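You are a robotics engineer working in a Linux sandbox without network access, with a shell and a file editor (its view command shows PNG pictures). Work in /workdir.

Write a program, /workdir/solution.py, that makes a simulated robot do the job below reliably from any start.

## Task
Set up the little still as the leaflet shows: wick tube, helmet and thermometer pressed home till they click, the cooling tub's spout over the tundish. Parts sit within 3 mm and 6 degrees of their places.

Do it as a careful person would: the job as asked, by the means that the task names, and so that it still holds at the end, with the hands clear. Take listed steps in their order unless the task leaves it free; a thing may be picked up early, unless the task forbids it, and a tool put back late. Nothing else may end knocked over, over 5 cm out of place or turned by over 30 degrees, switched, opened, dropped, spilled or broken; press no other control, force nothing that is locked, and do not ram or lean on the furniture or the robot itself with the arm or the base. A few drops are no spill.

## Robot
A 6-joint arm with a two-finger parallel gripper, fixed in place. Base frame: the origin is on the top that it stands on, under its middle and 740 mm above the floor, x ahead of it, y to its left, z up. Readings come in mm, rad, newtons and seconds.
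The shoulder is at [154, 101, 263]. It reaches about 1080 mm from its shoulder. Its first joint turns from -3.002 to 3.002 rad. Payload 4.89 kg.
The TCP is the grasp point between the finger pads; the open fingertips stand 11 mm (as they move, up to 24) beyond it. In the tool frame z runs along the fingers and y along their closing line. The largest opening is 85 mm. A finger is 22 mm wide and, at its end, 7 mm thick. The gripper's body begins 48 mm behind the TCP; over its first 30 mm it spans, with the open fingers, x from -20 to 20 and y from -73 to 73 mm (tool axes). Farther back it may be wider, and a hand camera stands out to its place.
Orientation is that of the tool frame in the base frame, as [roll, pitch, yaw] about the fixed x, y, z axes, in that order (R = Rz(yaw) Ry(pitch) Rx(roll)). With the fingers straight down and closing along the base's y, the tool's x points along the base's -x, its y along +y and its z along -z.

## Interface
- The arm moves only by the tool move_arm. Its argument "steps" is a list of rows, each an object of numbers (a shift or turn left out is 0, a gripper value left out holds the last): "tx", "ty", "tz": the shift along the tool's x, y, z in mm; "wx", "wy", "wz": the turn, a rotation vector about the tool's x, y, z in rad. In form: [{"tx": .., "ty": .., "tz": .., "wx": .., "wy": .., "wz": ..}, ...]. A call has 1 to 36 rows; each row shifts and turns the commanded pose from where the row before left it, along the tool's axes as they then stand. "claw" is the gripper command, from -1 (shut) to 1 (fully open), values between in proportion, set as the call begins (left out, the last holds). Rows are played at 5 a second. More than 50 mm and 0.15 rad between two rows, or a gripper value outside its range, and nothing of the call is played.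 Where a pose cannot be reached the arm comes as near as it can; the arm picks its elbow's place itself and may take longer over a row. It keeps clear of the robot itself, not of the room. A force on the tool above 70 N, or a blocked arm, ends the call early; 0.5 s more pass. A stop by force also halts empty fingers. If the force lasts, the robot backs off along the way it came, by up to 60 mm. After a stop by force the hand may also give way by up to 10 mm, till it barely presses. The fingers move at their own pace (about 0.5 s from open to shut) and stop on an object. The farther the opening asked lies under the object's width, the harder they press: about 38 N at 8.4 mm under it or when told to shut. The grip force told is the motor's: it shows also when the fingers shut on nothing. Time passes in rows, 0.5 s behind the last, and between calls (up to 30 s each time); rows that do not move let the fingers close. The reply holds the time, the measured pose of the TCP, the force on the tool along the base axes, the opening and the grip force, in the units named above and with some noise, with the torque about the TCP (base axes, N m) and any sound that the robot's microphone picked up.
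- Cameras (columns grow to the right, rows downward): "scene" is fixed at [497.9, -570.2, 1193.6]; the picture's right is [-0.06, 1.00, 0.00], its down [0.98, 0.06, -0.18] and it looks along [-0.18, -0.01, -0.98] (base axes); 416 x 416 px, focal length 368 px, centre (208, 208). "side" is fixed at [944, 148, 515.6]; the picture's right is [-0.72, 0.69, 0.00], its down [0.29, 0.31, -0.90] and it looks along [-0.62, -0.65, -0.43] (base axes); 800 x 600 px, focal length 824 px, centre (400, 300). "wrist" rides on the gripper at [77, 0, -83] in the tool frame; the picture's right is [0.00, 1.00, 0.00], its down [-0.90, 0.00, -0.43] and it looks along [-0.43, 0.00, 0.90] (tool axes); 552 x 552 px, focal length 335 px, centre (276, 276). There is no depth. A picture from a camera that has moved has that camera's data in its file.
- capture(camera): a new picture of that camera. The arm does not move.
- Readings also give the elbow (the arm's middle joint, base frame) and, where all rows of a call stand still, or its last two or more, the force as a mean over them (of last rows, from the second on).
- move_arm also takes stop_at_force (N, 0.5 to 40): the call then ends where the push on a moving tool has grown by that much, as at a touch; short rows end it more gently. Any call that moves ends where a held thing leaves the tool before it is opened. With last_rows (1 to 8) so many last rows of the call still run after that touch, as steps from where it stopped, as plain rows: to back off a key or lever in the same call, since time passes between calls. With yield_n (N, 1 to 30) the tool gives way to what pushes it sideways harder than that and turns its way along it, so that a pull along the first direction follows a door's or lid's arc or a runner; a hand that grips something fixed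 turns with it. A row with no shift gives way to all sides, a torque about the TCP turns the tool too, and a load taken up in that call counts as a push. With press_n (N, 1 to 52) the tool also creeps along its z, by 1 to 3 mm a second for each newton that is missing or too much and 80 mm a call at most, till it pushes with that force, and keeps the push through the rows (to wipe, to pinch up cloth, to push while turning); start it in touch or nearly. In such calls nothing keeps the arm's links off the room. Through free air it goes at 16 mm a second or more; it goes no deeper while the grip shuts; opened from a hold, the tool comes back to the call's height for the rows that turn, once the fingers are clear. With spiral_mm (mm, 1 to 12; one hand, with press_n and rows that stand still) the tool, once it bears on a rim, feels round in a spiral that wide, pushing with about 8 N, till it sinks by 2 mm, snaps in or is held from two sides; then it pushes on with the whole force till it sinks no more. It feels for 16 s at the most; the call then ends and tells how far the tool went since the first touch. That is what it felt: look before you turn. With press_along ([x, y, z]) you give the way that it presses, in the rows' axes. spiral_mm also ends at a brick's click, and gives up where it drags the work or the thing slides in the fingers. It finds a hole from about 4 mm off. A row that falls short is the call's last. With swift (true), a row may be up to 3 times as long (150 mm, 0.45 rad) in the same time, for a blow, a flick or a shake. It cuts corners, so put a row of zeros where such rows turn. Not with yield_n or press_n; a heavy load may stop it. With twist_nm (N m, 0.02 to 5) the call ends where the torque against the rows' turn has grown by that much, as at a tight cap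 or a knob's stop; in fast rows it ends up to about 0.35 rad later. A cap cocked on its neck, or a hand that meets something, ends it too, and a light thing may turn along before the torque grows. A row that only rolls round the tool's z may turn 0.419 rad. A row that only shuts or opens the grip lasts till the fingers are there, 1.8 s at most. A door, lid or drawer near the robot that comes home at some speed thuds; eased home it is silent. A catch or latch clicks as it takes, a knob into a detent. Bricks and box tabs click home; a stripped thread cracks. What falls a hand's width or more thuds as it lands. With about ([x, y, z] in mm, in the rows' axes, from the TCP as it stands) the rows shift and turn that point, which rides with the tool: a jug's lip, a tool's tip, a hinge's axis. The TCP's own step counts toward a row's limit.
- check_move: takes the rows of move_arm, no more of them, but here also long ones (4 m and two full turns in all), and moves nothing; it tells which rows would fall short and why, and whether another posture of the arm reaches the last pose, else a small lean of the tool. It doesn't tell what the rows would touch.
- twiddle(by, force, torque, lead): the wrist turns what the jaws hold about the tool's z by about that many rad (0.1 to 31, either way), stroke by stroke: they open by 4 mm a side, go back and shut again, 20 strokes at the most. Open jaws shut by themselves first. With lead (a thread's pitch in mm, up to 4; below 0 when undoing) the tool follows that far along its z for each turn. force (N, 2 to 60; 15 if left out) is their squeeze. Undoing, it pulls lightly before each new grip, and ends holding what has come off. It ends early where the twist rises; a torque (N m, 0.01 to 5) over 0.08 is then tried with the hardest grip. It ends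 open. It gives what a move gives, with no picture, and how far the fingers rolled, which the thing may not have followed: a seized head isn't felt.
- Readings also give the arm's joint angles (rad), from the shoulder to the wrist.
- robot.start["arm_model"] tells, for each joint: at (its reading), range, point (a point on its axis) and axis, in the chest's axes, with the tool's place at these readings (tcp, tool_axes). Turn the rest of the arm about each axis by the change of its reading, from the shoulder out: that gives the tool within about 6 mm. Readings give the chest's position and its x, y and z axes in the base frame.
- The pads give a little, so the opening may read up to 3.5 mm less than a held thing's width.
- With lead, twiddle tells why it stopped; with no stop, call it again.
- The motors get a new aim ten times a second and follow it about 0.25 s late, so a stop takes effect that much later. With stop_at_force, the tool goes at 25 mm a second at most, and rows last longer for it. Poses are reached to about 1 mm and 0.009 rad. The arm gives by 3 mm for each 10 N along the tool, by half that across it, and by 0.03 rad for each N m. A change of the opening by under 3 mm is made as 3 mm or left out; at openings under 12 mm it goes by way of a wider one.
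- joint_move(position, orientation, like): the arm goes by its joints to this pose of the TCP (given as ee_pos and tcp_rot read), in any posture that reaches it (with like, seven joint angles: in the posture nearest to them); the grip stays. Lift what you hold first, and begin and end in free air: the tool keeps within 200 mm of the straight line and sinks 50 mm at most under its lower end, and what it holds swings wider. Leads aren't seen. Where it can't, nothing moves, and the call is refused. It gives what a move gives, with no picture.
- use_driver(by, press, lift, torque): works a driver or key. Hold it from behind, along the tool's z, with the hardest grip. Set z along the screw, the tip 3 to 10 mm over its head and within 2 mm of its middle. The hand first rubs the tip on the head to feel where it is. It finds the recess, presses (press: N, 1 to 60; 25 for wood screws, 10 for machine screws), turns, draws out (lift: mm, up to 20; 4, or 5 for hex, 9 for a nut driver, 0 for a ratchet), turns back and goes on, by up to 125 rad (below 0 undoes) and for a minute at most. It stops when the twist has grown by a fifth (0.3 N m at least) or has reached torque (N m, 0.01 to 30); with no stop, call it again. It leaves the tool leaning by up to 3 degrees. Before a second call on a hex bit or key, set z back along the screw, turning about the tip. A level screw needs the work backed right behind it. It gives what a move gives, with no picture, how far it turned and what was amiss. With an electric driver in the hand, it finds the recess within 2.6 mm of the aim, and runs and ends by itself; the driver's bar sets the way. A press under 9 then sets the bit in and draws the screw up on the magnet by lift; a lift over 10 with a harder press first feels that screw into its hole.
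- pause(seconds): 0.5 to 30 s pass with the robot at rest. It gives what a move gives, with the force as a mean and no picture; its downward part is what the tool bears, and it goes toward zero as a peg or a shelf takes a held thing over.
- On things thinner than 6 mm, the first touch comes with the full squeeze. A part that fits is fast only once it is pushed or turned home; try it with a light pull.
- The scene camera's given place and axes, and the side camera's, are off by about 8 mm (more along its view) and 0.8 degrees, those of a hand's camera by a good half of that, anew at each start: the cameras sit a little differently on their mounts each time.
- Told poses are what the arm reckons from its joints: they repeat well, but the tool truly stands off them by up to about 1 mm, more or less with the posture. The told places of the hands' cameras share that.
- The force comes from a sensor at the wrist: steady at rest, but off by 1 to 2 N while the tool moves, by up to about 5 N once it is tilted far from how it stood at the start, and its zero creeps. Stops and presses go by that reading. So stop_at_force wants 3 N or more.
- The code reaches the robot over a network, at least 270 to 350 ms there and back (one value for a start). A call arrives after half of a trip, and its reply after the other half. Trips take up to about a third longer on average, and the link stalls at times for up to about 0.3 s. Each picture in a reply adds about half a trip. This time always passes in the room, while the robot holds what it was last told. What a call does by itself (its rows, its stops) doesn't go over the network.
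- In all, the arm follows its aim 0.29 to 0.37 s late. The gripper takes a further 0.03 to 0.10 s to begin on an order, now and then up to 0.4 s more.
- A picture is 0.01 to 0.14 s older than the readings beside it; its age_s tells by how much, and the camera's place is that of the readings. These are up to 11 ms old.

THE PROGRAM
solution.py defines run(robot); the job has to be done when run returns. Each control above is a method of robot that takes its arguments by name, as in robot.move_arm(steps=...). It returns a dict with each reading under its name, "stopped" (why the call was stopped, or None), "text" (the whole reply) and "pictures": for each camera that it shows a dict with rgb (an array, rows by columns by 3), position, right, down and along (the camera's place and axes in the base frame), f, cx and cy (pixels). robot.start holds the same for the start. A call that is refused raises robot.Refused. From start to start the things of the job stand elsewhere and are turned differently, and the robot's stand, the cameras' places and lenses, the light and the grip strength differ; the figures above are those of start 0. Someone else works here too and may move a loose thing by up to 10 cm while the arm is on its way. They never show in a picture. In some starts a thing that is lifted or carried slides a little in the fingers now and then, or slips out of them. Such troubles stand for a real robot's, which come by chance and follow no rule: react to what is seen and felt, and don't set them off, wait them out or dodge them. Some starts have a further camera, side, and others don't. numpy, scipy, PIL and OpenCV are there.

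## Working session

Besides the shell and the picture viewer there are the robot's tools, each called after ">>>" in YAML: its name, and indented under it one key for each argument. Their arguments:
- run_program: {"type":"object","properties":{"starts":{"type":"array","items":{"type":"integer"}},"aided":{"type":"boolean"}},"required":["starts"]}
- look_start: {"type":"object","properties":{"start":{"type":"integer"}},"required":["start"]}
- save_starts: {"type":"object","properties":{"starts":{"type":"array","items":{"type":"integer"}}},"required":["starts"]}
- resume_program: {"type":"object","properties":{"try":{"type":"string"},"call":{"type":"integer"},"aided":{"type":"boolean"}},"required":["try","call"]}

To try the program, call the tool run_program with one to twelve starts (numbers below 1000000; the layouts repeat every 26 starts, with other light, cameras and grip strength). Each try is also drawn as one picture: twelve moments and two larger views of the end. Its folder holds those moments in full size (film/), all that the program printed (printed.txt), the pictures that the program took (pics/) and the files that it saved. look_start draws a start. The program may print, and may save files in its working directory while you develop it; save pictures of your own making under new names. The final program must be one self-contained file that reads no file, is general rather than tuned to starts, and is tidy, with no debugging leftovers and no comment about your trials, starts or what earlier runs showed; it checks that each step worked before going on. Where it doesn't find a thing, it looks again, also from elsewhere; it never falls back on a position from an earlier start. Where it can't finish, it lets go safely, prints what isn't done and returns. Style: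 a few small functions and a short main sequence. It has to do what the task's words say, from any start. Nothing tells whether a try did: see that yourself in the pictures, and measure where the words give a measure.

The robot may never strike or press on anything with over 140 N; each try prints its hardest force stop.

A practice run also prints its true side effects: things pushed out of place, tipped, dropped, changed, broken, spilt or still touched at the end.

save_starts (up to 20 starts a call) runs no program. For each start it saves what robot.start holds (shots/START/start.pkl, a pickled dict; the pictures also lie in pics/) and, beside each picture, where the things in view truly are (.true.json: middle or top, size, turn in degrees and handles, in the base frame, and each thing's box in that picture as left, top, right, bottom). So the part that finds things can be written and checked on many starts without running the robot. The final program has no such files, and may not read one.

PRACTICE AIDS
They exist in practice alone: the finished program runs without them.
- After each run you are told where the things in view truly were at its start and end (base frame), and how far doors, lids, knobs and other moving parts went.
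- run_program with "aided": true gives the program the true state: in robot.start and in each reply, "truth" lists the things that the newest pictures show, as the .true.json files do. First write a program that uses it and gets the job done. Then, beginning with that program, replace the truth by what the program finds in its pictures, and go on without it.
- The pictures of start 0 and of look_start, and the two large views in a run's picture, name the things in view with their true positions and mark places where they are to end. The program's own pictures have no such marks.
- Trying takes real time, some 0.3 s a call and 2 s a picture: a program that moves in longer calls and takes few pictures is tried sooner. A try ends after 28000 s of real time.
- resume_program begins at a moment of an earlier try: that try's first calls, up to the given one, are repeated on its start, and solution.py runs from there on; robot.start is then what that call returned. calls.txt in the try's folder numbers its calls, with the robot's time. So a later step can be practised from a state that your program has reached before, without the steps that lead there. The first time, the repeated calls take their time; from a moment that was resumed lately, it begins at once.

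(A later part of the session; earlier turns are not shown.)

```bash
cd /workdir && cat src/f_arm.py src/g_plan.py
```

```text
# ---------------------------------------------------------------- the arm's geometry

SHOULDER = np.array([60.0, 0.0, 263.0])
UPPER_ARM, FOREARM, WRIST_ASIDE, WRIST_AHEAD, HAND = 425.0, 392.0, 134.0, 100.0, 242.0
JOINT_LOW = np.array([-2.9, -0.9, 0.2, -1.05, 0.35, -2.9])
JOINT_HIGH = np.array([2.9, 1.9, 2.72, 4.6, 2.8, 2.9])
WIDE = 85.0
LENS = frame((77.1, 0, -83.6)) @ pitch(-np.arcsin(0.43)) @ spin(np.pi / 2)


def arm_chain(joints):
    """The tool's pose at these joint angles, and the places of the joints from the elbow out."""
    swing, shoulder, elbow, wrist, side, roll = joints
    upper = frame(SHOULDER) @ spin(swing) @ pitch(shoulder)
    fore = upper @ frame((0, 7, UPPER_ARM)) @ pitch(elbow)
    first = fore @ frame((0, 0, FOREARM)) @ pitch(-wrist)
    second = first @ frame((0, WRIST_ASIDE - 7, 0))
    third = second @ frame((WRIST_AHEAD, 0, 0), (-side, 0, 0))
    tool = third @ frame(turn=(-np.pi / 2, 0, 0)) @ frame((0, 0, HAND)) @ spin(roll + np.pi)
    return tool, np.array([pose[:3, 3] for pose in (fore @ frame((0, 130, 0)), fore, first, second, third, backed(tool, 160))])


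def arm_joints(tool, slack=0.0):
    """The elbow-up joint angles for a tool pose, or None where it is out of comfortable reach."""
    x, y, z = apply(tool, (0, 0, -HAND)) - SHOULDER
    if np.hypot(x, y) < WRIST_ASIDE + 20:
        return None
    swing = wrap(np.arctan2(y, x) - np.arcsin(WRIST_ASIDE / np.hypot(x, y)))
    axes = spin(-swing)[:3, :3] @ tool[:3, :3]
    side, lean = np.arccos(axes[1, 2]), np.arctan2(-axes[0, 2], -axes[2, 2])
    out = np.sqrt(x * x + y * y - WRIST_ASIDE ** 2) - WRIST_AHEAD * np.cos(lean)
    high = z + WRIST_AHEAD * np.sin(lean)
    bend = (out ** 2 + high ** 2 - UPPER_ARM ** 2 - FOREARM ** 2) / (2 * UPPER_ARM * FOREARM)
    if abs(bend) > 1:
        return None
    elbow = np.arccos(bend)
    shoulder = np.arctan2(out, high) - np.arctan2(FOREARM * np.sin(elbow), UPPER_ARM + FOREARM * bend)
    ahead = np.array([np.cos(lean), 0, -np.sin(lean)]) @ axes
    joints = np.array([swing, shoulder, elbow, shoulder + elbow - lean, side, np.arctan2(ahead[1], -ahead[0])])
    return joints if np.all((joints > JOINT_LOW - slack) & (joints < JOINT_HIGH + slack)) else None


def fingertip(opening):
    """How far the fingertips stand beyond the tool point."""
    return np.interp(opening, (0, 15, 30, 50, 70, 85), (23.9, 24.3, 23.8, 21.0, 16.3, 11.0))


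def hand_boxes(opening):
    """(low corner, high corner) of the boxes that make up the hand's +y half, in the tool frame."""
    gap, tip = opening / 2, fingertip(opening)
    return np.array([[(-8, gap, tip - 38), (8, gap + 7.5, tip)],
                     [(-11, gap, tip - 38), (11, gap + 7.5, tip - 2.5)],
                     [(-7.5, gap, tip - 38), (7.5, gap + 15, tip - 7)],
                     [(-14, gap, tip - 48), (14, gap + 21, tip - 38)],
                     [(-20, gap - 6, -95), (20, gap + 33, tip - 48)],
                     [(-20, 0, -95), (20, 45, -48)],
                     [(-38, 0, -150), (38, 55, -78)],
                     [(20, 0, -115), (102, 22, -66)]])


@lru_cache
def hand_corners(opening, boxes=8):
    """The corners of the hand's first boxes, on both sides."""
    picks = np.array(list(itertools.product((0, 1), repeat=3)))
    corners = hand_boxes(opening)[:boxes, picks, np.arange(3)]
    return np.vstack([corners, corners * (1, -1, 1)])


@lru_cache
def hand_balls(opening):
    """Balls (x, y, z, radius) that cover the hand's surface, in the tool frame."""
    groups = []
    for (low, high), step, radius in zip(hand_boxes(opening), (3, 3, 4, 6, 8, 10, 10, 10), (0, 0, 0, 2, 4, 5, 6, 6)):
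        axes = [np.linspace(a, b, int((b - a) / step) + 2) for a, b in zip(low, high)]
        grid = np.stack(np.meshgrid(*axes), axis=-1).reshape(-1, 3)
        skin = grid[((grid == low) | (grid == high)).any(axis=1)]
        groups.append(np.c_[skin, np.full(len(skin), radius)])
    return np.vstack(groups + [group * (1, -1, 1, 1) for group in groups])


def arm_balls(joints):
    """Balls that cover the elbow, the forearm and the wrist, with a margin."""
    housing, elbow, *wrist = arm_chain(joints)[1]
    centres = np.vstack([housing, np.linspace(elbow, wrist[0], 7), wrist[1:], (wrist[-2] + wrist[-1]) / 2])
    return np.c_[centres, [85, 80] + [66] * 6 + [68, 64, 52, 56]]


def placed(pose, balls):
    return np.c_[apply(pose, balls[:, :3]), balls[:, 3]]


def gaps(balls, things):
    """How far the balls stay from the table, and from each of the things near them."""
    centres, radii = balls[:, :3], balls[:, 3]
    low, high = centres.min(0) - radii.max(), centres.max(0) + radii.max()
    found = [np.min(centres[:, 2] - radii)]
    for thing in things:
        middle, reach = thing.middle, thing.shape.reach + 25
        if np.linalg.norm(middle - np.clip(middle, low, high)) < reach:
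            back = inverse(thing.pose)
            local = apply(back, centres)
            span = (thing.shape.middle - thing.shape.low + 25) + radii[:, None]
            near = np.all(np.abs(local - thing.shape.middle) < span, axis=1)
            found.append(np.min(thing.shape.distance(local[near]) - radii[near], initial=25))
    return np.array(found)


# ---------------------------------------------------------------- choosing grasps and paths

PLAY = 13.0         # the jaws open this much wider than what they take
HOVER = 65.0        # the hand looks at a part from this far behind its grasp
ABOVE = 18.0        # a part is aimed from this far over the rim of its seat
MARGIN = 14.0       # kept from everything while under way
OVER_ALL = 420.0    # at this height the tool and its load clear everything on the table


@dataclass
class Plan:
    cost: float
    width: float = 0.0
    lift: float = 0.0
    pick: np.ndarray = None     # the tool's pose as it takes the part
    drop: np.ndarray = None     # and as it lets it go


def load_balls(shape, pose):
    return np.c_[apply(pose, shape.cloud), np.zeros(len(shape.cloud))]


def body_gaps(tool, opening, things):
    """The gaps round the hand and the arm; a negative one where the pose is out of reach."""
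    joints = arm_joints(tool, 0.05)
    if joints is None:
        return np.array([-1.0])
    return np.r_[gaps(placed(tool, hand_balls(round(opening))), things), gaps(arm_balls(joints), things)]


def tightness(found):
    return np.sum(7 * np.exp(-found / 3)) if found.min() > 1 else np.inf


def slant(tools):
    return 4 * np.arccos(np.clip(-tools[..., 2, 2], -1, 1)) ** 2 + 6 * np.abs(tools[..., 2, 1])


def posture_cost(tool, start):
    """How awkward a tool pose is, coming from the joint angles `start`."""
    joints = arm_joints(tool)
    if joints is None:
        return np.inf
    margin = np.minimum(joints - JOINT_LOW, JOINT_HIGH - joints)
    return slant(tool) + np.sum(3 * np.exp(-margin / 0.1)) + 0.3 * abs(joints[5] - start[5])


def cheapest(options, bounds, extra, limit):
    """The option with the least bound + extra(option, what is left of the limit), and that sum."""
    best = None
    for index in np.argsort(bounds):
        if bounds[index] >= limit:
            break
        cost = bounds[index] + extra(options[index], limit - bounds[index])
        if cost < limit:
            best, limit = options[index], cost
    return best, np.inf if best is None else limit


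def access_cost(tool, width, things, lift, limit):
    """How tight it is to come to this pose along the fingers, to shut them, and to lift."""
    opening, worst = min(width + PLAY, WIDE), 0.0
    steps = [(backed(tool, distance), opening) for distance in (0, HOVER, 15, 35)]
    for pose, gap in steps + [(raised(tool, height), width) for height in (0, lift / 2, lift)]:
        worst = max(worst, tightness(body_gaps(pose, gap, things)))
        if worst >= limit:
            break
    return worst


def grasps(part):
    """Ways to hold a part: (the tool's pose in its frame, its width there, how loose that hold is)."""
    line = np.outer(np.linspace(-5, 5, 21), UP)
    for lean, depth, aside in itertools.product(np.radians(np.arange(0, 360, 15)), (10, 7, 5, 3, 1), (0, -3, 3, -6, 6)):
        tips = pitch(lean) @ frame((aside, 0, depth))
        across, _, beyond = apply(inverse(tips), line).T
        covered = np.mean((np.abs(across) < 9) & (beyond < -0.7))
        if covered > 0.45:
            for grip, width, drawback in part.grips:
                yield backed(grip @ tips, fingertip(width)), width, 6 * (1 - covered) + 0.2 * (10 - depth) + 0.4 * abs(aside) + drawback


def fits_in_hand(part, grasp, width):
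    """Whether only the pads touch the part."""
    for pose, opening in ((grasp, width + 5), (backed(grasp, 12), width + PLAY), (backed(grasp, 30), width + PLAY)):
        balls = placed(pose, hand_balls(round(opening)))
        if np.min(part.shape.distance(balls[:, :3]) - balls[:, 3]) < 1.2:
            return False
    return True


def lift_height(part, things):
    """How far a part has to rise to come free, or as free as it can."""
    heights = np.arange(5, 60, 3)
    room = np.array([gaps(load_balls(part.shape, raised(part.pose, height)), things).min() for height in heights])
    closing_in = (np.maximum.accumulate(room) > np.maximum(room + 2, 4)).cumsum() > 0
    return heights[np.argmax(np.where(closing_in, 0, np.minimum(room, MARGIN)))]


def over_table(tools, width):
    """Those of the tool poses that point no higher than level and keep the hand off the table."""
    corners = hand_corners(round(width)).reshape(-1, 3)
    return tools[(np.min(tools[:, 2, :3] @ corners.T, axis=1) + tools[:, 2, 3] > 1) & (tools[:, 2, 2] < 0.3)]


def best_tool(tools, width, things, lift, awkwardness, limit):
    """Of some tool poses, the one that is easiest to get to, and its cost."""
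    tools = tools[slant(tools) < min(limit, slant(tools).min() + 3)]
    bounds = [awkwardness(tool) for tool in tools]
    return cheapest(tools, bounds, lambda tool, left: access_cost(tool, width, things, lift, left), limit)


def plan_move(part, goals, entry, things, awkwardness):
    """The best way to take a part from where it lies to one of the goals, or None."""
    starts, lift = part.likenesses(part.pose), lift_height(part, things)
    options, best, patience = [], None, np.inf
    for grasp, width, looseness in grasps(part):
        picks, drops = (over_table(poses @ grasp, width) for poses in (starts, goals))
        if len(picks) and len(drops):
            options.append((looseness + slant(picks).min() + slant(drops).min(), looseness, grasp, width, picks, drops))
    for bound, looseness, grasp, width, picks, drops in sorted(options, key=lambda option: option[0]):
        limit = best.cost if best else 40.0
        if bound < limit - 1.5 and patience > 0 and fits_in_hand(part, grasp, width):
            patience -= 1
            drop, setting = best_tool(drops, width, things, entry + ABOVE, awkwardness, limit - looseness - slant(picks).min())
            pick, taking = best_tool(picks, width, things, lift, awkwardness, limit - looseness - setting)
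            if pick is not None:
                best = Plan(looseness + taking + setting, width, lift, pick, drop)
                patience = min(patience, best.cost ** 2 / 2)
    return best


def roomiest(spots, part, things, count=3):
    """A few spots that lie apart, in easy reach, with much room round them and not far from the part or its seat."""
    rooms = np.min([thing.shape.distance(apply(inverse(thing.pose), spots + 10 * UP)) for thing in things], axis=0) - part.shape.reach
    ways = sum(np.linalg.norm((spots - end)[:, :2], axis=1) for end in (part.middle, part.home[:3, 3]))
    strain, chosen = np.abs(np.linalg.norm((spots - SHOULDER)[:, :2], axis=1) - 550), []
    for k in np.argsort(ways / 10 + np.maximum(strain, 100) / 4 - np.minimum(rooms, 80)):
        if rooms[k] > 15 and all(np.linalg.norm(spots[k] - spot) > 100 for spot in chosen):
            chosen.append(spots[k])
    return chosen[:count]


def ways_to_lie(part):
    """(how to set a part down, how it then comes to rest): less tipped than now, or as now if that is steady."""
    shape, tilt, ways = part.shape, tilt_of(part.pose), {}
    for way in sorted(rests(shape), key=lambda way: way[2, :3] @ part.pose[2, :3]):
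        if tilt_of(way) < tilt + 0.2 and sag(shape, -way[2, :3], 0.13)[1] < 0.6:
            ways[round(tilt_of(way) / 0.2)] = way, way
    toppling = []
    for lean in (0.6, 1.0, 1.7):
        down = first = apply(spin(heading(-part.pose[2, :3])), (np.sin(lean), 0, -np.cos(lean)))
        for _ in range(25):
            down = sag(shape, down, 0.1)[0]
        if max(lean, np.arccos(-down[2])) < tilt - 0.4:
            toppling.append((grounded(shape, first), grounded(shape, down)))
    return [*ways.values(), *toppling]


def plan_regrip(part, spots, things, awkwardness):
    """A way to lay a part on a free spot from which it can be taken better."""
    found, turns = [], np.radians(np.arange(0, 360, 60))
    for spot, turn, (way, rest) in itertools.product(roomiest(spots, part, things), turns, ways_to_lie(part)):
        place = frame(spot) @ spin(turn)
        plan = plan_move(part, part.likenesses(place @ way), 0, things, awkwardness)
        if plan:
            onward = plan_move(replace(part, pose=place @ rest), part.likenesses(part.home), part.entry, things, awkwardness)
            found.append((plan.cost + 8 * (way is not rest) + (onward.cost if onward else 40 + 20 * tilt_of(rest)), plan))
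            if min(cost for cost, _ in found) < 20 + 3 * len(found):
                break
    if not found:
        raise Trouble("there is no way to take hold of it")
    return min(found, key=lambda option: option[0])[1]


def straight(start, goal):
    turn = turn_between(start, goal)
    return lambda s: frame(s * (goal[:3, 3] - start[:3, 3])) @ start @ frame(turn=s * turn)


def sweep(start, goal):
    """The way that turns all joints evenly."""
    first, last = arm_joints(start, 0.1), arm_joints(goal, 0.1)
    return lambda s: arm_chain(first + s * (last - first))[0]


def through(poses):
    """The way through poses that are all turned alike."""
    points = np.array([pose[:3, 3] for pose in poses])
    gone = np.r_[0, np.cumsum(np.linalg.norm(np.diff(points, axis=0), axis=1))]
    return lambda s: frame([np.interp(s * gone[-1], gone, axis) for axis in points.T] - points[0]) @ poses[0]


def strides(way, step):
    """How many steps of this length a way takes; turning counts by the sweep of the hand."""
    poses = [way(s) for s in np.linspace(0, 1, 9)]
    return int(8 * max(max(np.multiply(apart(a, b), (1, 320))) for a, b in zip(poses, poses[1:])) / step) + 1


def is_clear(way, room, need):
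    shares = np.linspace(0, 1, strides(way, 18) + 1)
    return all(room(way(s)) >= need for s in np.random.default_rng(0).permutation(shares))


def stairs(pose, room):
    """Paths that lead up from a pose, round whatever is in the way, and end with room to move off."""
    moves = np.array([move for move in itertools.product((-1, 0, 1), (-1, 0, 1), (0, 1)) if any(move)])
    queue, seen, highest = [(0, 0, -np.inf, [(0, 0, 0)])], {}, []
    while queue and len(seen) < 1200 and not (highest and highest[-1][2] + pose[2, 3] > OVER_ALL):
        _, cost, need, path = heapq.heappop(queue)
        if path[-1] in seen:
            continue
        gap = seen[path[-1]] = room(frame(path[-1]) @ pose)
        if gap >= MARGIN and (not highest or path[-1][2] > highest[-1][2]):
            highest = path
        if gap >= need:
            step, need = (6, min(gap - 0.2, 4)) if gap < MARGIN else (18, MARGIN)
            for move in step * moves:
                onward = cost + np.linalg.norm(move) * (1 + 20 * np.exp(-max(gap, 0) / 4))
                heapq.heappush(queue, (onward - 2 * (path[-1][2] + move[2]), onward, need, path + [tuple(path[-1] + move)]))
    poses = [frame(shift) @ pose for shift in highest]
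    return [poses[:k + 1] for k, shift in enumerate(highest) if seen[shift] >= MARGIN]


def find_route(start, goal, room):
    """The lowest of the ways up, across and down along which `room(tool)` stays wide enough."""
    if apart(start, goal)[1] < 0.3 and is_clear(straight(start, goal), room, np.clip(room(start) - 2, 4, MARGIN)):
        return [straight(start, goal)]
    pairs = itertools.product(stairs(start, room), stairs(goal, room))
    for up, down in sorted(pairs, key=lambda pair: pair[0][-1][2, 3] + pair[1][-1][2, 3]):
        if is_clear(sweep(up[-1], down[-1]), room, MARGIN - 1):
            return [through(up), sweep(up[-1], down[-1]), through(down[::-1])]
    return None
```

```bash
cd /workdir && cat src/h_move.py src/i_look.py
```

```text
# ---------------------------------------------------------------- moving

class Arm:
    """The robot, what it holds, and the things that it knows of."""

    def __init__(self, robot, things):
        self.robot, self.reply, self.things = robot, robot.start, things
        self.opening = WIDE
        self.load = self.in_hand = None
        self.mount, self.wood = np.eye(4), None
        self.floor = -np.inf        # the tool stays above this while things are unaccounted for
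        self.shunned = []           # tool poses that did not work out
        self.heard = ""

    @property
    def tool(self):
        return frame(self.reply["ee_pos"], Rotation.from_euler("xyz", self.reply["tcp_rot"]).as_rotvec())

    @property
    def force(self):
        return np.array(self.reply["wrist_force"])

    @property
    def clicked(self):
        """Whether something has snapped home and not popped out again."""
        return max(self.heard.rfind("snap"), self.heard.rfind("click")) > self.heard.rfind("pop")

    def others(self, *left_out):
        return [thing for thing in self.things if thing.pose is not None and thing not in left_out]

    def room(self, tool):
        """The least gap round the arm and its load at a tool pose."""
        things = self.others(self.load)
        gap = min(body_gaps(tool, self.opening, things).min(), tool[2, 3] - self.floor + MARGIN)
        if self.load and gap > 0:
            gap = min(gap, gaps(load_balls(self.load.shape, tool @ self.in_hand), things).min())
        return gap

    def awkwardness(self, tool):
        cost = posture_cost(tool, np.delete(self.reply["joint angles"], 2))
        return cost + sum(5 * np.exp(-np.dot(apart(tool, failed), (1 / 60, 2))) for failed in self.shunned if cost < np.inf)

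    def play(self, poses, **options):
        """Plays the steps between the poses; tells why they stopped early, if they did."""
        steps = [(*(inverse(a) @ b)[:3, 3], *turn_between(a, b)) for a, b in zip(poses, poses[1:])]
        rows = [dict(zip(("tx", "ty", "tz", "wx", "wy", "wz"), map(float, step))) for step in steps]
        for first in range(0, len(rows), 36):
            try:
                self.reply = self.robot.move_arm(steps=rows[first:first + 36], **options)
            except self.robot.Refused as refusal:
                raise Trouble(f"a move was refused: {refusal}") from refusal
            self.heard += str(self.reply.get("heard", ""))
            if self.load:
                self.load.pose = self.tool @ self.in_hand
                if self.reply["gripper_width"] < self.opening - 5:
                    self.load.lose()
                    self.load = None
                    raise Trouble("it slipped out of the fingers")
            if self.reply["stopped"]:
                break
        return self.reply["stopped"]

    def follow(self, way):
        """Runs along a way, easing in and out."""
        count = int(1.6 * strides(way, 30 if self.load else 44)) + 1
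        shares = (1 - np.cos(np.linspace(0, np.pi, count + 1))) / 2
        stopped = self.play([way(s) for s in shares])
        if stopped:
            raise Trouble(f"the arm was stopped: {stopped}")

    def shift(self, offset):
        self.follow(straight(self.tool, frame(offset) @ self.tool))

    def settle(self, goal, within=0.3):
        """Takes out what is left between the tool and its goal."""
        for _ in range(4):
            distance, angle = apart(self.tool, goal)
            if distance < within and angle < within / 100:
                return
            if distance > 40:
                break
            self.follow(straight(self.tool, goal))
        if apart(self.tool, goal)[0] > within + 1.5:
            raise Trouble("the arm does not get there")

    def travel(self, goal, within=3.0):
        route = find_route(self.tool, goal, self.room)
        if route is None:
            raise Trouble("there is no free way")
        for way in route:
            if strides(way, 1) > 1:
                self.follow(way)
        self.settle(goal, within)

    def feel(self, goal, force, step=3.0):
        """Goes straight to the goal, stopping at a touch; tells whether there was one."""
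        way = straight(self.tool, goal)
        return self.play([way(s) for s in np.linspace(0, 1, strides(way, step) + 1)], stop_at_force=force)

    def jaws(self, opening):
        self.opening = min(opening, WIDE)
        self.play([np.eye(4)] * 4, claw=2 * self.opening / WIDE - 1)

    def grip(self, part, width):
        """Shuts the jaws on a part that stands between them."""
        self.jaws(0)
        self.opening = self.reply["gripper_width"]
        if abs(self.opening - width) > 4.5:
            raise Trouble("the jaws did not take it")
        self.load, self.in_hand = part, inverse(self.tool) @ part.pose

    def release(self):
        """Opens the jaws a little, if they are shut on something, and draws them back."""
        self.load = None
        if self.reply["grip_force"] > 5:
            self.jaws(self.opening + PLAY)
        if self.room(backed(self.tool, HOVER)) > min(self.room(self.tool), 2):
            self.follow(straight(self.tool, backed(self.tool, HOVER)))

    def look(self):
        picture = self.robot.capture(camera="wrist")["pictures"]["wrist"]
        return View(picture, self.mount, self.reply["gripper_width"], self.wood)

    def look_at(self, point, distance, earlier=(), slope=1.13, side=None, subject=None):
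        """A view of a point from a free spot, away from the earlier ones, and not past other things."""
        options, costs, others = [], [], self.others(subject)
        for turn, rise, farther in itertools.product(np.radians(np.arange(0, 360, 20)), (1.5, 1.3, 1.13, 0.95, 0.8), (0, 35, 90)):
            camera = frame(point) @ spin(turn) @ pitch(-rise - np.pi / 2) @ frame((0, 0, -distance - farther), (0, 0, -np.pi / 2))
            alike = sum(np.exp(-np.linalg.norm(camera[:3, 2] - unit(point - view.pose[:3, 3])) / 0.3) for view in earlier)
            aside = 0 if side is None else 3 * abs(wrap(turn - side))
            options.append(camera @ inverse(LENS))
            costs.append(self.awkwardness(options[-1]) + 8 * abs(rise - slope) + 12 * alike + aside + farther / 12)

        def drawback(tool, _):
            if self.room(tool) < MARGIN + 4 or body_gaps(tool, 20, self.others()).min() < MARGIN:
                return np.inf
            return 10 * hidden(point + grid(8, 8, 8).reshape(-1, 3), (tool @ LENS)[:3, 3], others).mean()

        tool, _ = cheapest(options, costs, drawback, np.inf)
        if tool is None:
            raise Trouble("there is no spot to look from")
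        self.travel(tool, 10)
        return self.look()

    def look_round(self, point, distance, count, subject=None, views=()):
        """Views of a point from several sides, added to those that there are."""
        views = list(views)
        while len(views) < count:
            views.append(self.look_at(point, distance, views, subject=subject))
        return views


# ---------------------------------------------------------------- looking round

OVER_LEAFLET, OVER_PARTS = 305.0, 120.0     # heights at which the tool clears these
TABLE = (540, 285)                          # half the length and width that parts lie in, round the board


def find_board(arm, board, scene):
    """Finds the base board from high over the spot that the scene camera watches, or from round it."""
    eye, along = scene.pose[:3, 3], scene.pose[:3, 2]
    for offset in sorted(grid(150, 150, 150).reshape(-1, 3), key=np.linalg.norm):
        spot = eye - along * eye[2] / along[2] + offset
        with suppress(Trouble):
            view = arm.look_at(spot, 500, slope=1.5)
            found = sightings(board.shape, Clues([view], frame(spot), (330, 330), 5, []), [], rests(board.shape)[:1], 3)
            if found and found[0][0] > 0.3:
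                board.pose, arm.wood = found[0][1], view.wood
                return view
    raise Trouble("the base board is not in sight")


def find_leaflet(arm, leaflet, board, views):
    """Finds the leaflet, which stands behind the board and faces it."""
    behind, turns = board.pose @ frame((0, 270, 0)), np.radians(np.arange(-15, 16, 3))
    for x in (0, -200, 200):
        with suppress(Trouble):
            views.append(arm.look_at(apply(board.pose, (x, 200, 100)), 540, slope=0.95, side=heading(-board.pose[:3, 1])))
        score, pose = combed(leaflet.shape, views, behind, (420, 60), turns)
        if score > 0.25:
            break
    leaflet.pose = pose


def calibrate_on(arm, board, high):
    """Finds how the camera sits on the hand, and just where the board lies."""
    views, ahead = [high], heading(board.pose[:3, 0])
    for quarter, x in enumerate((70, -70, -70, 70)):
        side = ahead + (quarter + 0.5) * np.pi / 2
        views.append(arm.look_at(apply(board.pose, (x, 0, 30)), 260, slope=(1.13, 1.3)[quarter % 2], side=side))
    board.pose, arm.mount = calibrate(board.shape, board.pose, views, (10, 10, 8, 6, 4, 3, 2, 1.5, 1, 1))
    if agreement(board.shape, board.pose, views, [])[0] < 0.35:
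        raise Trouble("the base board does not show as it should")
    return views


def survey(arm, board, distance, rows=(-90, 70)):
    """Views that cover the table in rows along the board."""
    views = []
    for row, y in enumerate(rows):
        for x in np.arange(-400, 401, 200) * (-1) ** row:
            with suppress(Trouble):
                views.append(arm.look_at(apply(board.pose, (x, y, 0)), distance, slope=1.5, side=heading(y * board.pose[:3, 1])))
    return views


def find_rack(arm, rack, pipe, board, views):
    """Finds the rack by the swan neck that stands in it."""
    known = arm.others()
    found = sightings(pipe.shape, Clues(views, board.pose, TABLE, 3, known), known, [raised(rests(pipe.shape)[0], rack.top)], 3)
    if found and found[0][0] > 0.35:
        pipe.pose = found[0][1]
        pipe.pose = fit(pipe.shape, pipe.pose, best_views(views, pipe.middle), ON_TABLE, known, count=500)
        rack.pose = raised(pipe.pose, -pipe.pose[2, 3])


def find_parts(arm, parts, views, patch, half_sizes):
    """Finds parts in the views, with closer looks wherever a missing one may be."""
    visited = []
    identify(parts, views, patch, half_sizes, arm.others(), 0.5, 4)
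    for hunch in identify(parts, views, patch, half_sizes, arm.others(), 0.45, 10):
        missing = [part for part in parts if part.pose is None]
        if missing and len(visited) < 4 + len(parts) and all(np.linalg.norm(hunch - place) > 35 for place in visited):
            visited.append(hunch)
            size = 20 + max(part.shape.reach for part in missing)
            with suppress(Trouble):
                near = arm.look_round(hunch, 190 + size, 3)
                identify(missing, near, frame(hunch * (1, 1, 0)), (size, size), arm.others(), 0.3, 2)


def find_everything(arm, board, rack, leaflet, wall, parts):
    """Maps the table; parts that are not found now are searched for when their turn comes."""
    scene = View(arm.robot.start["pictures"]["scene"])
    arm.floor = OVER_LEAFLET
    high = find_board(arm, board, scene)
    wall.pose = board.pose @ frame((0, 460, 0))
    find_leaflet(arm, leaflet, board, [scene, high])
    arm.floor = OVER_PARTS
    views = calibrate_on(arm, board, high) + survey(arm, board, 330)
    leaflet.pose = fit(leaflet.shape, leaflet.pose, views, ON_TABLE, spans=(6, 4, 2, 1))
    find_rack(arm, rack, next(part for part in parts if part.bridges_to), board, views)
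    find_parts(arm, parts, views, board.pose, TABLE)
    arm.floor = -np.inf


def matched(part, views, others):
    """The pose that suits the views best, near the one that the part was thought to have."""
    shifts = grid(6, 6, 1).reshape(-1, 3)
    scores = agreement(part.shape, part.pose, views, others, shifts) - 0.015 * np.linalg.norm(shifts, axis=1)
    return refined(part.shape, frame(shifts[scores.argmax()]) @ part.pose, views, others)


def locate(part, views, others):
    """Fits a part to some views, or fails if the last one doesn't show it about where it was."""
    pose = matched(part, views, others)
    if agreement(part.shape, pose, views[-1:], others)[0] < 0.2:
        raise Trouble("it is not where it was")
    part.pose = pose


def find_in_seat(arm, part):
    """Finds a part that has fallen into its seat, or nearly."""
    views, others = arm.look_round(apply(part.home, part.shape.middle), 170 + part.shape.reach, 3), arm.others()
    pose = jogged(part.shape, part.home, views, others, 3)
    if agreement(part.shape, pose, views, others)[0] > 0.35:
        part.pose = pose


def find_nearby(arm, part):
    """Finds a part on the table round the place where it was last."""
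    spot = part.lost_at * (1, 1, 0)
    find_parts(arm, [part], arm.look_round(spot, 300, 3), frame(spot), (200, 200))


def find_anywhere(arm, part, board, distance, rows):
    find_parts(arm, [part], survey(arm, board, distance, rows), board.pose @ frame((0, np.mean(rows), 0)), TABLE)


def search(arm, part, board):
    """Finds a part anew: in its seat if it fell near there, round where it was last, or all over the table."""
    ways = [partial(find_anywhere, board=board, distance=distance, rows=rows)
            for distance, rows in ((330, (-90, 70)), (330, (200, 330)), (280, (-130, 20)))]
    if part.lost_at is not None:
        over_seat = np.linalg.norm((part.lost_at - apply(part.home, part.shape.middle))[:2]) < 50 + part.shape.reach
        ways = [find_in_seat] * int(over_seat) + [find_nearby] + ways
    arm.floor = OVER_PARTS
    for way in ways:
        with suppress(Trouble):
            if part.pose is None:
                way(arm, part)
    arm.floor = -np.inf
    if part.pose is None:
        raise Trouble(f"the {part.name} is nowhere in sight")


def study(arm, part, board):
    """Finds just how a part lies, by close views from three sides."""
    if part.pose is None:
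        search(arm, part, board)
    with suppress(Trouble):
        views, others = arm.look_round(part.middle, 150 + part.shape.reach, 3, part), arm.others(part)
        part.pose = jogged(part.shape, matched(part, views, others), views, others)
        if agreement(part.shape, part.pose, views, others)[0] < 0.27:
            part.lose()
```

```bash
cd /workdir && cat src/j_job.py; cat dev/spy.py; cat dev/build.sh
```

```text
# ---------------------------------------------------------------- putting the still together

FIRM, HARD = 9.0, 52.0      # pushes, in newtons, that bed a part down and that make any catch take


def take(arm, part, plan):
    """Goes to a part, making sure up to the last that it is there, grips it and lifts it."""
    planned, grasp, views = part.pose, inverse(part.pose) @ plan.pick, []
    arm.jaws(plan.width + PLAY)
    arm.travel(backed(plan.pick, HOVER), 1)
    for distance in (HOVER, 0):
        views.append(arm.look())
        locate(part, views, arm.others(part))
        pick = part.nearest(part.pose, planned) @ grasp
        if max(np.divide(apart(pick, plan.pick), (6, 0.2))) > 1:
            raise Trouble("it has moved")
        arm.settle(backed(pick, distance))
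        if distance and arm.feel(pick, 6, 5):
            raise Trouble("something is in the fingers' way")
    arm.grip(part, plan.width)
    with suppress(Trouble):
        locate(part, [arm.look()], arm.others(part))
    arm.in_hand = inverse(arm.tool) @ part.pose
    arm.shift(UP * plan.lift)


def check_hold(arm, view):
    """Measures how the load has slid or swung between the pads, if it shows well enough."""
    part, tool = arm.load, arm.tool
    across, closing, along = tool[:3, :3].T
    down, pads = unit(closing * closing[2] - UP), apply(tool, (0, 0, fingertip(arm.opening) - 8))
    turns = [0.03 * np.r_[np.cross(axis, part.middle - pads), axis] for axis in (closing, across, along)]
    freedoms = np.array([np.r_[way, 0, 0, 0] for way in (down, np.cross(down, closing), closing)] + turns)

    def merit(pose):
        distance, angle = apart(pose, part.pose)
        return agreement(part.shape, pose, [view], [])[0] - min(0.02 * distance, 0.12) - min(1.5 * angle, 0.12)

    for widest in (15, 90):
        guesses = [nudged(part.pose, np.r_[slide * down, swing * closing], pads)
                   for slide in range(0, 13, 2) for swing in np.radians(np.arange(-widest, widest + 1, 5))]
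        best = max((fit(part.shape, pose, [view], freedoms, count=500, hold=(10, 400, 200, 30, 100, 100))
                    for pose in [part.pose, *sorted(guesses, key=merit)[-4:]]), key=merit)
        if merit(best) > 0.15:
            part.pose, arm.in_hand = best, inverse(tool) @ best
            return


def arm_error(arm, view, board):
    """The shift by which the board shows off its place: the arm's own error in this posture."""
    return fit(board.shape, board.pose, [view], ON_TABLE[:2], arm.others(board), count=900, hold=10) @ inverse(board.pose)


def sighted(arm, thing, mouth, radius, views, error=np.eye(4)):
    """A copy of a thing, shifted so that the portion round its mouth suits the views."""
    portion = thing.shape.portion(lambda points: np.linalg.norm(points - mouth, axis=1) < radius)
    return replace(thing, pose=fit(portion, error @ thing.pose, views, ON_TABLE[:2], arm.others(thing), count=400, hold=20))


def aim(arm, part, board):
    """From over the seat, finds the tool's pose that puts the load into it."""
    view = arm.look()
    check_hold(arm, view)
    error, far = arm_error(arm, view, board), part.bridges_to
    seen = replace(part, base=sighted(arm, part.base, part.seat + UP * part.entry, 22 + part.shape.half[1], [view], error),
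                   bridges_to=far and sighted(arm, far, far.crown, 25, [view], error))
    return part.nearest(seen.home, part.pose) @ inverse(arm.in_hand)


def lower(arm, part, drop):
    """Feels the load down into its seat, down a chamfer or round a spiral if need be; tells whether it is in."""
    arm.settle(raised(drop, part.entry + 4), 0.2)
    if not arm.feel(raised(drop, -15), 7, 2):
        raise Trouble("there is nothing where its seat should be")
    for feeling in ({}, {"spiral_mm": 4}):
        if arm.tool[2, 3] - drop[2, 3] > part.slack:
            arm.play([np.eye(4)] * 9, press_n=12, press_along=[float(-z) for z in arm.tool[2, :3]], **feeling)
    return arm.tool[2, 3] - drop[2, 3] <= part.slack


def press(arm, unloaded, force):
    """Pushes straight down, harder and harder, up to a force or a click."""
    for _ in range(14):
        push = arm.force - unloaded
        if arm.clicked or push[2] > force:
            break
        arm.shift((*0.08 * push[:2], -2.2))


def ease(arm, unloaded):
    """Gives way till the hand hardly presses any more."""
    for _ in range(5):
        push = arm.force - unloaded
        if push[2] < 6 and np.linalg.norm(push[:2]) < 2.5:
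            break
        arm.shift((*0.1 * push[:2], 0.15 * max(push[2] - 2, 0)))


def seat(arm, part, drop):
    """Lowers the load and presses it home; tells whether it is in."""
    unloaded = arm.force
    entered = lower(arm, part, drop)
    if entered:
        press(arm, unloaded, HARD if part.clicks else FIRM)
    ease(arm, unloaded)
    return arm.clicked or (entered and (not part.clicks or arm.tool[2, 3] - drop[2, 3] < part.slack / 2))


def put(arm, part, drop, board):
    """Carries the load to its seat and leaves it there, pressed home if it is to click."""
    height = part.entry + ABOVE
    for _ in range(4):
        arm.travel(raised(drop, height), 1)
        planned, drop = drop, aim(arm, part, board)
        if max(np.divide(apart(drop, planned), (12, 0.15))) > 1:
            tools = part.likenesses(part.home) @ inverse(arm.in_hand)
            drop, _ = best_tool(tools, arm.opening, arm.others(part), height, arm.awkwardness, 40)
            if drop is None:
                raise Trouble("it has swung too far in the fingers")
        elif seat(arm, part, drop):
            part.pose = drop @ arm.in_hand
            return arm.release()
        else:
            arm.shift(UP * (drop[2, 3] + height - arm.tool[2, 3]))
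    raise Trouble("it does not go into its seat")


def push_home(arm, part):
    """Presses on a part's top with the shut fingertips."""
    top = apply(part.pose, part.crown)
    tools = [frame(top) @ spin(turn) @ pitch(np.pi) @ frame((0, 0, -fingertip(0))) for turn in np.radians(np.arange(0, 360, 15))]
    tool, _ = best_tool(np.array(tools), 0, arm.others(part), 25, arm.awkwardness, 40)
    if tool is None:
        raise Trouble("there is no way to press on it")
    arm.jaws(0)
    arm.travel(raised(tool, 25), 0.3)
    unloaded = arm.force
    if arm.feel(raised(tool, -5), 7, 2):
        press(arm, unloaded, HARD)
        ease(arm, unloaded)
    arm.shift(UP * HOVER)
    arm.jaws(WIDE)


def misfit(arm, part, board, views):
    """Looks at a part in its seat from two sides; tells how far off it is, in shares of what is allowed."""
    others, home = arm.others(part), part.nearest(part.home, part.pose)
    with suppress(Trouble):
        views = arm.look_round(apply(home, part.shape.middle), 140 + part.shape.reach, 2, part, views)
    for view in views:
        view.told = inverse(arm_error(arm, view, board)) @ view.told
    part.pose = fit(part.shape, turned(part.shape, home, views, others), views, TWISTS, others,
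                    spans=(4, 3, 3, 2, 2, 1.5, 1.5, 1, 1, 1), count=500, hold=(3, 3, 3, 0.3, 0.3, 3))
    if agreement(part.shape, part.pose, views, others)[0] < 0.2:
        return np.inf, views
    home = part.nearest(part.home, part.pose)
    x, y, z = part.middle - apply(home, part.shape.middle)
    return max(np.hypot(x, y) / 3, z / 3, apart(part.pose, home)[1] / 0.07), views


def note_seated(arm, part, views):
    """Notes a seated part as upright and at its seat's height, with its mouth where the views show it."""
    x, y, _ = apply(part.pose, part.crown)
    part.pose = frame((x, y, part.home[2, 3])) @ spin(heading(part.pose[:3, 0]))
    part.pose = sighted(arm, part, part.crown, 12 + 1.2 * part.shape.half[1], views).pose
    part.seated = True


def recheck(arm, parts, board):
    """Looks again at the seated parts that are on top, and notes any that has been knocked out of place."""
    for number, part in reversed(list(enumerate(parts))):
        if part.seated and not part.clicks and not any(
                other.seated and (other.bridges_to is part or np.linalg.norm((other.pose - part.pose)[:2, 3]) < 10)
                for other in parts[number + 1:]):
            noted = part.pose
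            off, views = misfit(arm, part, board, [])
            if views and off > (1.4 if part.shape.reach > 35 else 3):
                print(f"{part.name}: it has been knocked out of place")
                part.seated = False
            else:
                part.pose = noted


def set_down(arm, drop):
    """Puts the load down gently, the tool at about this pose, and lets go of it."""
    arm.travel(raised(drop, next((height for height in (10, 20, 35) if arm.room(raised(drop, height)) > 3), 60)))
    arm.feel(raised(drop, -15), 6, 2)
    arm.release()


def let_go(arm, plan):
    """Frees the hand after a mishap; a loose load goes back to where it was taken from."""
    with suppress(Trouble):
        if arm.load and not arm.clicked:
            set_down(arm, plan.pick)
            return
    with suppress(Trouble):
        if arm.load:
            arm.feel(raised(arm.tool, -arm.tool[2, 3]), 6)
        arm.release()


def install(arm, part, board, spots):
    """One try at putting a part in its place, or at laying it down so that it can be held for that."""
    plan, arm.heard, things = None, "", arm.others(part)
    try:
        plan = plan_move(part, part.likenesses(part.home), part.entry, things, arm.awkwardness)
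        if plan is None:
            plan = plan_regrip(part, spots, things, arm.awkwardness)
            take(arm, part, plan)
            return set_down(arm, plan.drop)
        take(arm, part, plan)
        put(arm, part, plan.drop, board)
        if part.clicks and not arm.clicked:
            push_home(arm, part)
        off, views = misfit(arm, part, board, [arm.look()])
        if not (arm.clicked if part.clicks else off < 1 + 0.05 * part.tries):
            raise Trouble("it does not sit right")
        note_seated(arm, part, views)
    except Trouble as trouble:
        print(f"{part.name}: {trouble}")
        arm.shunned += [plan.pick, plan.drop] if plan else []
        let_go(arm, plan)
        if arm.clicked and part.pose is not None:
            note_seated(arm, part, [])


def assemble(arm, parts, board):
    """Puts the parts in their places in turn, trying again after a mishap."""
    places = [part.middle * (1, 1, 0) for part in parts if part.pose is not None] + [board.pose[:3, 3]]
    spots = np.array([a + share * (b - a) for a, b in itertools.permutations(places, 2) for share in (0, 0.25, 0.5)])
    while part := next((part for part in parts if not part.seated), None):
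        if part.tries == 12:
            raise Trouble(f"the {part.name} could not be put in place")
        if part.tries or part.pose is None or tilt_of(part.pose) > 0.1:
            study(arm, part, board)
        if part.pose is not None:
            install(arm, part, board, spots)
            if part.pose is None:
                search(arm, part, board)
                recheck(arm, parts, board)
            elif part.seated:
                print(f"{part.name}: in place")
        part.tries += 1
        if all(part.seated for part in parts):
            recheck(arm, parts, board)


def run(robot):
    board, rack = Thing("base board", board_shape(), top=16), Thing("rack", rack_shape(), top=8)
    leaflet, wall = Thing("leaflet", leaflet_shape(), printed=True), Thing("wall", wall_shape())
    parts = still_parts(board)
    arm = Arm(robot, [*parts, board, rack, leaflet, wall, Thing("stand", stand_shape(), pose=np.eye(4))])
    try:
        find_everything(arm, board, rack, leaflet, wall, parts)
        assemble(arm, parts, board)
    except Trouble as trouble:
        print(f"Stopped, as {trouble}. Not done: {', '.join(part.name for part in parts if not part.seated)}.")
    with suppress(Trouble):
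        arm.travel(raised(arm.tool, max(OVER_ALL - arm.tool[2, 3], 0)))


import pickle,time,sys,traceback
np.set_printoptions(precision=1,suppress=True,linewidth=200,legacy='1.25')
LOG=[]; TXT=open('trace.txt','w'); S=None; STOP=None
def say(*a): print(f'#{S.n}',*a,file=TXT,flush=True)
def stack():
    f=sys._getframe(2); out=[]; part=''
    while f:
        n=f.f_code.co_name
        if n in ('install','study','search','misfit') and not part: part=f.f_locals['part'].name
        if n not in ('look','wrapped','run','<module>','play','<genexpr>','assemble','go') and f.f_globals is globals(): out.append(n)
        f=f.f_back
    return part+':'+'<'.join(o for o in out if o!='install')
class Spy:
    def __init__(s,r): s.r=r; s.start=r.start; s.Refused=r.Refused; s.truth={t['name'].split()[-1]:t for t in r.start.get('truth',[])}; s.last=r.start; s.n=0; s.arm=None
    def move_arm(s,**k):
        s.n+=1; s.last=r=s.r.move_arm(**k)
        if (r['stopped'] and 'as was asked' not in r['stopped']) or 'press_n' in k or 'heard' in r['text']: say('   MOVE',stack(),[a for a in k if a not in('steps','press_along')],' | '.join(l.split(';')[0] for l in r['text'].split('\n') if not l.startswith(('chest','joint','elbow','tcp_rot','time','ee_pos','torque','grip_f','mean'))))
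        return r
    def capture(s,**k):
        s.n+=1; c=s.r.capture(**k)
        for t in c.get('truth',[]):
            n=t['name'].split()[-1]; o=s.truth.get(n); s.truth[n]=t
            if o and np.linalg.norm(np.subtract(o['centre'],t['centre']))>3 and not (s.cur and tn(s.cur)==n and not stack().count('take')): say('   TRUTH MOVED',n,o['centre'],t['centre'],t['tilt'])
        for p in c['pictures'].values():
            p=dict(p); p['rgb']=cv2.imencode('.jpg',p['rgb'],[1,93,cv2.IMWRITE_JPEG_SAMPLING_FACTOR,cv2.IMWRITE_JPEG_SAMPLING_FACTOR_444])[1]
            a=s.arm; LOG.append((stack(),p,{k:v for k,v in s.last.items() if k!='pictures'},c.get('truth'),dict(n=s.n,mount=a.mount,wood=a.wood,load=a.load and a.load.name,seated=[t.name for t in a.things if t.seated],poses={t.name:t.pose for t in a.things})))
        return c
    cur=None
def tn(p): return {'wick tube':'tube','swan neck':'pipe','base board':'board'}.get(p.name,p.name)
def terr(p):
    t=S.truth.get(tn(p))
    if t is None or p.pose is None: return 'none' if p.pose is None else f'{p.middle} tilt {np.degrees(tilt_of(p.pose)):.0f}'
    h=apply(p.pose,p.shape.hull); c=p.middle if p.name not in('worm',) else p.middle
    y=''
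    if p.fold!=ROUND and t['tilt']<10: y=f" yaw {np.degrees(wrap(heading(p.pose[:3,0])-np.radians(t['yaw']-90*(p.name=='tub')),2*np.pi/p.fold)):.1f}"
    return f"err {c-t['centre']} tilt {np.degrees(tilt_of(p.pose)):.1f}/{t['tilt']}{y}"
def hook(name,after,before=None):
    f=globals()[name]
    def wrapped(*a,**k):
        b=before(*a) if before else None; t0=time.process_time()
        try: r=f(*a,**k)
        except Trouble as e: say(' ',name,'TROUBLE',e); raise
        m=after(r,b,*a) if not (name=='plan_move' and sys._getframe(1).f_code.co_name=='plan_regrip') else None
        if m is not None: say(' ',name,m,*([f'{time.process_time()-t0:.0f}s'] if time.process_time()-t0>8 else []))
        return r
    globals()[name]=wrapped
class Quit(BaseException): pass
def _inst(arm,part,*a):
    S.cur=part; say('==',part.name,S.last['time'],'try',part.tries,terr(part))
    if STOP==part.name: raise Quit
def _fe(r,b,arm,board,rack,leaf,wall,parts):
    for p in parts: say('    ',p.name,terr(p))
    t=S.truth.get('leaflet'); return f"mount {arm.mount[:3,3]} board {board.pose[:2,3]} leaflet {leaf.pose[:2,3]} {t and t['centre']} rack {rack.pose is not None and (inverse(board.pose)@rack.pose)[:3,3]}"
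_init=Arm.__init__
def _i(s,*a): _init(s,*a); S.arm=s
Arm.__init__=_i
hook('install',lambda *a:None,_inst); hook('find_everything',_fe)
hook('find_board',lambda v,b,arm,board,sc:f"{agreement(board.shape,board.pose,[v],[])[0]:.2f} {board.pose[:2,3]}")
hook('combed',lambda r,b,*a:f"{r[0]:.2f}")
hook('calibrate_on',lambda V,b,arm,board,h:f"{agreement(board.shape,board.pose,V,[])[0]:.2f}")
hook('survey',lambda V,b,*a:len(V))
hook('identify',lambda r,b,parts,views,*a:None if not b else f"found {[(p.name,round(agreement(p.shape,p.pose,best_views(views,p.middle),S.arm.others(p))[0],2)) for p in b if p.pose is not None]} missing {[p.name for p in parts if p.pose is None]}",lambda parts,*a:[p for p in parts if p.pose is None])
hook('locate',lambda r,b,p,v,o:f"{agreement(p.shape,p.pose,v[-1:],o)[0]:.2f} moved {p.pose[:3,3]-b[:3,3]} {terr(p)}",lambda p,*a:p.pose)
hook('plan_move',lambda r,b,p,*a:'None' if r is None else f"cost {r.cost:.1f} w {r.width} lift {r.lift} lean {np.degrees(np.pi-tilt_of(r.pick)):.0f}/{np.degrees(np.pi-tilt_of(r.drop)):.0f} at {r.pick[:3,3]}")
hook('plan_regrip',lambda r,b,p,*a:f"cost {r.cost:.1f} lean {np.degrees(np.pi-tilt_of(r.pick)):.0f}/{np.degrees(np.pi-tilt_of(r.drop)):.0f} to {r.drop[:3,3]} tilt {np.degrees(tilt_of(r.drop@inverse(r.pick)@p.pose)):.0f}")
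hook('take',lambda r,b,arm,*a:f"width {arm.opening} F {arm.force}")
hook('check_hold',lambda r,b,arm,v:f"{agreement(arm.load.shape,arm.load.pose,[v],[])[0]:.2f} d {(arm.in_hand-b)[:3,3]} {np.degrees(b[:3,:3]@turn_between(b,arm.in_hand))} {terr(arm.load)}",lambda arm,v:arm.in_hand.copy())
hook('sighted',lambda r,b,arm,t,m,rad,v,e=np.eye(4):f"{t.name} {e[:2,3]} + {(r.pose-t.pose-e)[:2,3]}")
hook('lower',lambda r,b,arm,p,drop:f"{r} {(arm.tool-drop)[:3,3]} F {arm.force-b}",lambda arm,*a:arm.force)
hook('press',lambda r,b,arm,u,f:f"clicked {arm.clicked} sank {(arm.tool-b[0])[:3,3]} calls {S.n-b[1]} F {arm.force-u}",lambda arm,u,f:(arm.tool,S.n))
hook('misfit',lambda r,b,arm,p,bo,v:f"{p.name} {r[0]:.2f} score {agreement(p.shape,p.pose,r[1],arm.others(p))[0]:.2f} d {p.middle-apply(p.nearest(p.home,p.pose),p.shape.middle)} {terr(p)}")
for _n in ('push_home','set_down','let_go','recheck'): hook(_n,lambda *a:'')
hook('put',lambda *a:None)
for _n in ('search','study','find_in_seat','find_nearby','find_anywhere'): hook(_n,lambda r,b,arm,p,*a:f"{p.name} {terr(p)}")
hook('jogged',lambda r,b,sh,po,v,o,*a:f"{agreement(sh,po,v,o)[0]:.2f} -> {agreement(sh,r,v,o)[0]:.2f} tilt {np.degrees(tilt_of(po)):.0f} -> {np.degrees(tilt_of(r)):.0f} at {apply(r,sh.middle)}")
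_run=run; _print=print
def print(*a,**k):
    if 'file' in k: return _print(*a,**k)
    say('PRINT',*a)
    if 'in place' not in str(a[0]) or 'Stopped' in str(a[0]): _print(*a)
def run(robot):
    global S
    S=Spy(robot)
    try: _run(S)
    except Quit: pass
    except Exception: say(traceback.format_exc()); raise
    finally: pickle.dump(LOG,open('log.pkl','wb')); pickle.dump({t.name:t.pose for t in S.arm.things},open('poses.pkl','wb')); say('END',S.last['time'],time.process_time())
#!/bin/bash
# build.sh [extra files]: concatenates src/*.py (+extras) into solution.py
cd /workdir; cat src/*.py "$@" | python -c "import sys; open('solution.py','w').write(sys.stdin.read().rstrip()+'\n')"; python -m py_compile solution.py && wc -l solution.py
```

```bash
cd /workdir && cat dev/world.py dev/sub.py dev/final.py dev/ev.sh dev/tr.sh dev/see.py dev/drift.py; ls runs; df -h . | tail -1; free -m
```

```text
exec(open('/workdir/dev/see.py').read().split("if __name__")[0])
np.set_printoptions(precision=1,suppress=True,linewidth=200,legacy='1.25')
board, rack = Thing("base board", board_shape(), top=16), Thing("rack", rack_shape(), top=8)
leaflet, wall = Thing("leaflet", leaflet_shape(), printed=True), Thing("wall", wall_shape())
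parts=still_parts(board); stand=Thing("stand", stand_shape(), pose=np.eye(4))
T=[*parts,board,rack,leaflet,wall,stand]; P={t.name:t for t in T}
def at(L,n):
    l=next(l for l in L if l[4]['n']==n)
    for t in T: t.pose=l[4]['poses'][t.name]
    return l
def armat(l):
    class R: start=l[2]
    a=Arm(R,T); a.mount,a.wood=l[4]['mount'],l[4]['wood']; return a
def tru(l,p): return next((t for t in l[3] or [] if t['name'].split()[-1]=={'wick tube':'tube','swan neck':'pipe','base board':'board'}.get(p.name,p.name)),None)
def sub(f,*pairs):
    p='/workdir/src/'+f+'.py' if '/' not in f else f; s=open(p).read()
    for a,b in zip(pairs[::2],pairs[1::2]):
        assert s.count(a)==1,(f,s.count(a),a)
        s=s.replace(a,b)
    open(p,'w').write(s)
def between(f,a,b=None):
    s=open('/workdir/src/'+f+'.py').read(); i=s.index(a); return s[i:s.index(b,i)] if b else s[i:]
# final.py run-glob : last true places against the true axis (taken from the racked pipe at the start); needs an aided spy run
exec(open('/workdir/dev/see.py').read().split("if __name__")[0])
np.set_printoptions(precision=1,suppress=True,linewidth=200,legacy='1.25')
A=(-72.5,12.8); Q=(87.5,12.8); F=(87.5,-47.2)
REF=dict(burner=(*A,32),tube=(*A,52),trivet=(*A,51),boiler=(*A,116),sieve=(*A,149),helmet=(*A,177),flask=(*F,38),tundish=(*F,62),tub=(87.5,-4,126),worm=(*Q,138),pipe=(6.8,12.8,206.4),thermometer=(*A,252))
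for d in sorted(glob.glob(f'/workdir/runs/{sys.argv[1]}')):
    try: L=getlog(d.split('/')[-1])
    except Exception: print(d,'no log'); continue
    p=next(x for l in L for x in l[3] or [] if 'pipe' in x['name']); ch=np.array(L[0][2]['chest axes']); yaw=np.round(np.radians(p['yaw'])/(np.pi/2))*np.pi/2+heading(ch[0])
    B=frame([*p['centre'][:2],0])@spin(yaw)@frame((-306.9,-72.8,0))
    t={x['name'].split()[-1]:x for l in L for x in l[3] or []}; out=[]
    for k,ref in REF.items():
        x=t.get(k)
        if not x: out.append(k+' ?'); continue
        e=apply(inverse(B),x['centre'])-ref; y=np.degrees(wrap(np.radians(x['yaw'])-yaw)) if k=='tub' else 0
        if np.hypot(*e[:2])>float(sys.argv[2] if sys.argv[2:] else 2) or abs(e[2])>1.2 or x['tilt']>2 or abs(y)>2: out.append(f"{k} {e[:2]}{'' if abs(e[2])<1.2 else ' z%.0f'%e[2]}{' t%d'%x['tilt'] if x['tilt']>1 else ''}{' y%d'%y if abs(y)>2 else ''}")
    print(d.split('/')[-1],' | '.join(out))
#!/bin/bash
for d in /workdir/runs/$1*; do echo "--${d##*/} $(tail -1 $d/trace.txt)"; grep -E "PRINT|TRUTH MOVED|push_home $|plan_regrip|find_in_seat|stopped|Traceback" $d/trace.txt | grep -v "in place$" | cut -c1-${2:-190}; done
#!/bin/bash
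# tr.sh run part-regex : trace lines of those parts
awk -v pat="$2" '/ == /{on=($0~pat)} on' /workdir/runs/$1/trace.txt | cut -c1-${3:-170}
# see.py run/start pattern [cols size] : sheet of the logged pictures whose tag matches
exec(open('/workdir/dev/bundle.py').read())
import re
def getlog(r): return pickle.load(open(glob.glob(f'/workdir/runs/{r}/log.pkl')[0],'rb'))
def viewof(l,mount=None): return View(dec(l[1]),l[4]['mount'] if mount is None else mount,l[2]['gripper_width'],l[4]['wood'])
if __name__=='__main__':
    L=getlog(sys.argv[1]); ims=[]; cols=int(sys.argv[3]) if len(sys.argv)>3 else 3; size=int(sys.argv[4]) if len(sys.argv)>4 else 552
    for l in L:
        tag=f"#{l[4]['n']} {l[0]}"
        if re.search(sys.argv[2],tag): ims.append(label(cv2.resize(np.ascontiguousarray(dec(l[1])['rgb'][...,::-1]),(size,size),interpolation=cv2.INTER_AREA),tag[:60]))
    print(len(ims)); sheet('see',ims[:24],cols)
# drift.py runs : how the seated stack's true places change
exec(open('/workdir/dev/see.py').read().split("if __name__")[0])
for r in sys.argv[1:]:
    L=getlog(r); last={}; out=[]
    for l in L:
        for t in l[3] or []:
            n=t['name'].split()[-1]
            if n in('burner','trivet','boiler','helmet','pipe','thermometer','worm','tub'):
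                v=(*map(int,t['centre']),t['tilt'])
                if n in last and last[n]!=v and t['centre'][2]>dict(burner=30,trivet=49,boiler=114,helmet=175,pipe=204,thermometer=250,worm=136,tub=124)[n] and l[4]['load']is None or n in last and last[n]!=v and np.abs(np.subtract(v,last[n])).max()<4 and l[4]['load'] and l[4]['load'].split()[-1]!=n and t['centre'][2]>60: out.append(f"#{l[4]['n']} {l[0][:14]} {n}{v}")
                last[n]=v
    print(r,*out,sep='\n  ')
003_start27
004_start27
005_start27
006_start12
007_start12
008_start12
009_start56
009_start60
010_start19
010_start21
010_start23
010_start33
010_start35
010_start55
010_start57
010_start59
010_start62
010_start66
010_start68
010_start74
011_start0
011_start12
012_start26
012_start27
012_start32
012_start37
012_start39
012_start41
013_start2
013_start21
013_start32
013_start8
014_start10
014_start23
014_start32
014_start4
014_start41
014_start8
015_start10
015_start23
015_start32
015_start8
016_start32
017_start23
017_start29
017_start4
017_start40
017_start45
017_start48
017_start8
018_start11
018_start13
018_start16
018_start21
018_start24
018_start5
018_start7
018_start8
019_start1
019_start17
019_start18
019_start2
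019_start20
019_start25
019_start38
019_start52
019_start9
/dev/vda        252G  3.0G   79G   4% /
               total        used        free      shared  buff/cache   available
Mem:            3984         278        3791          13          77        3706
Swap:              0           0           0
```

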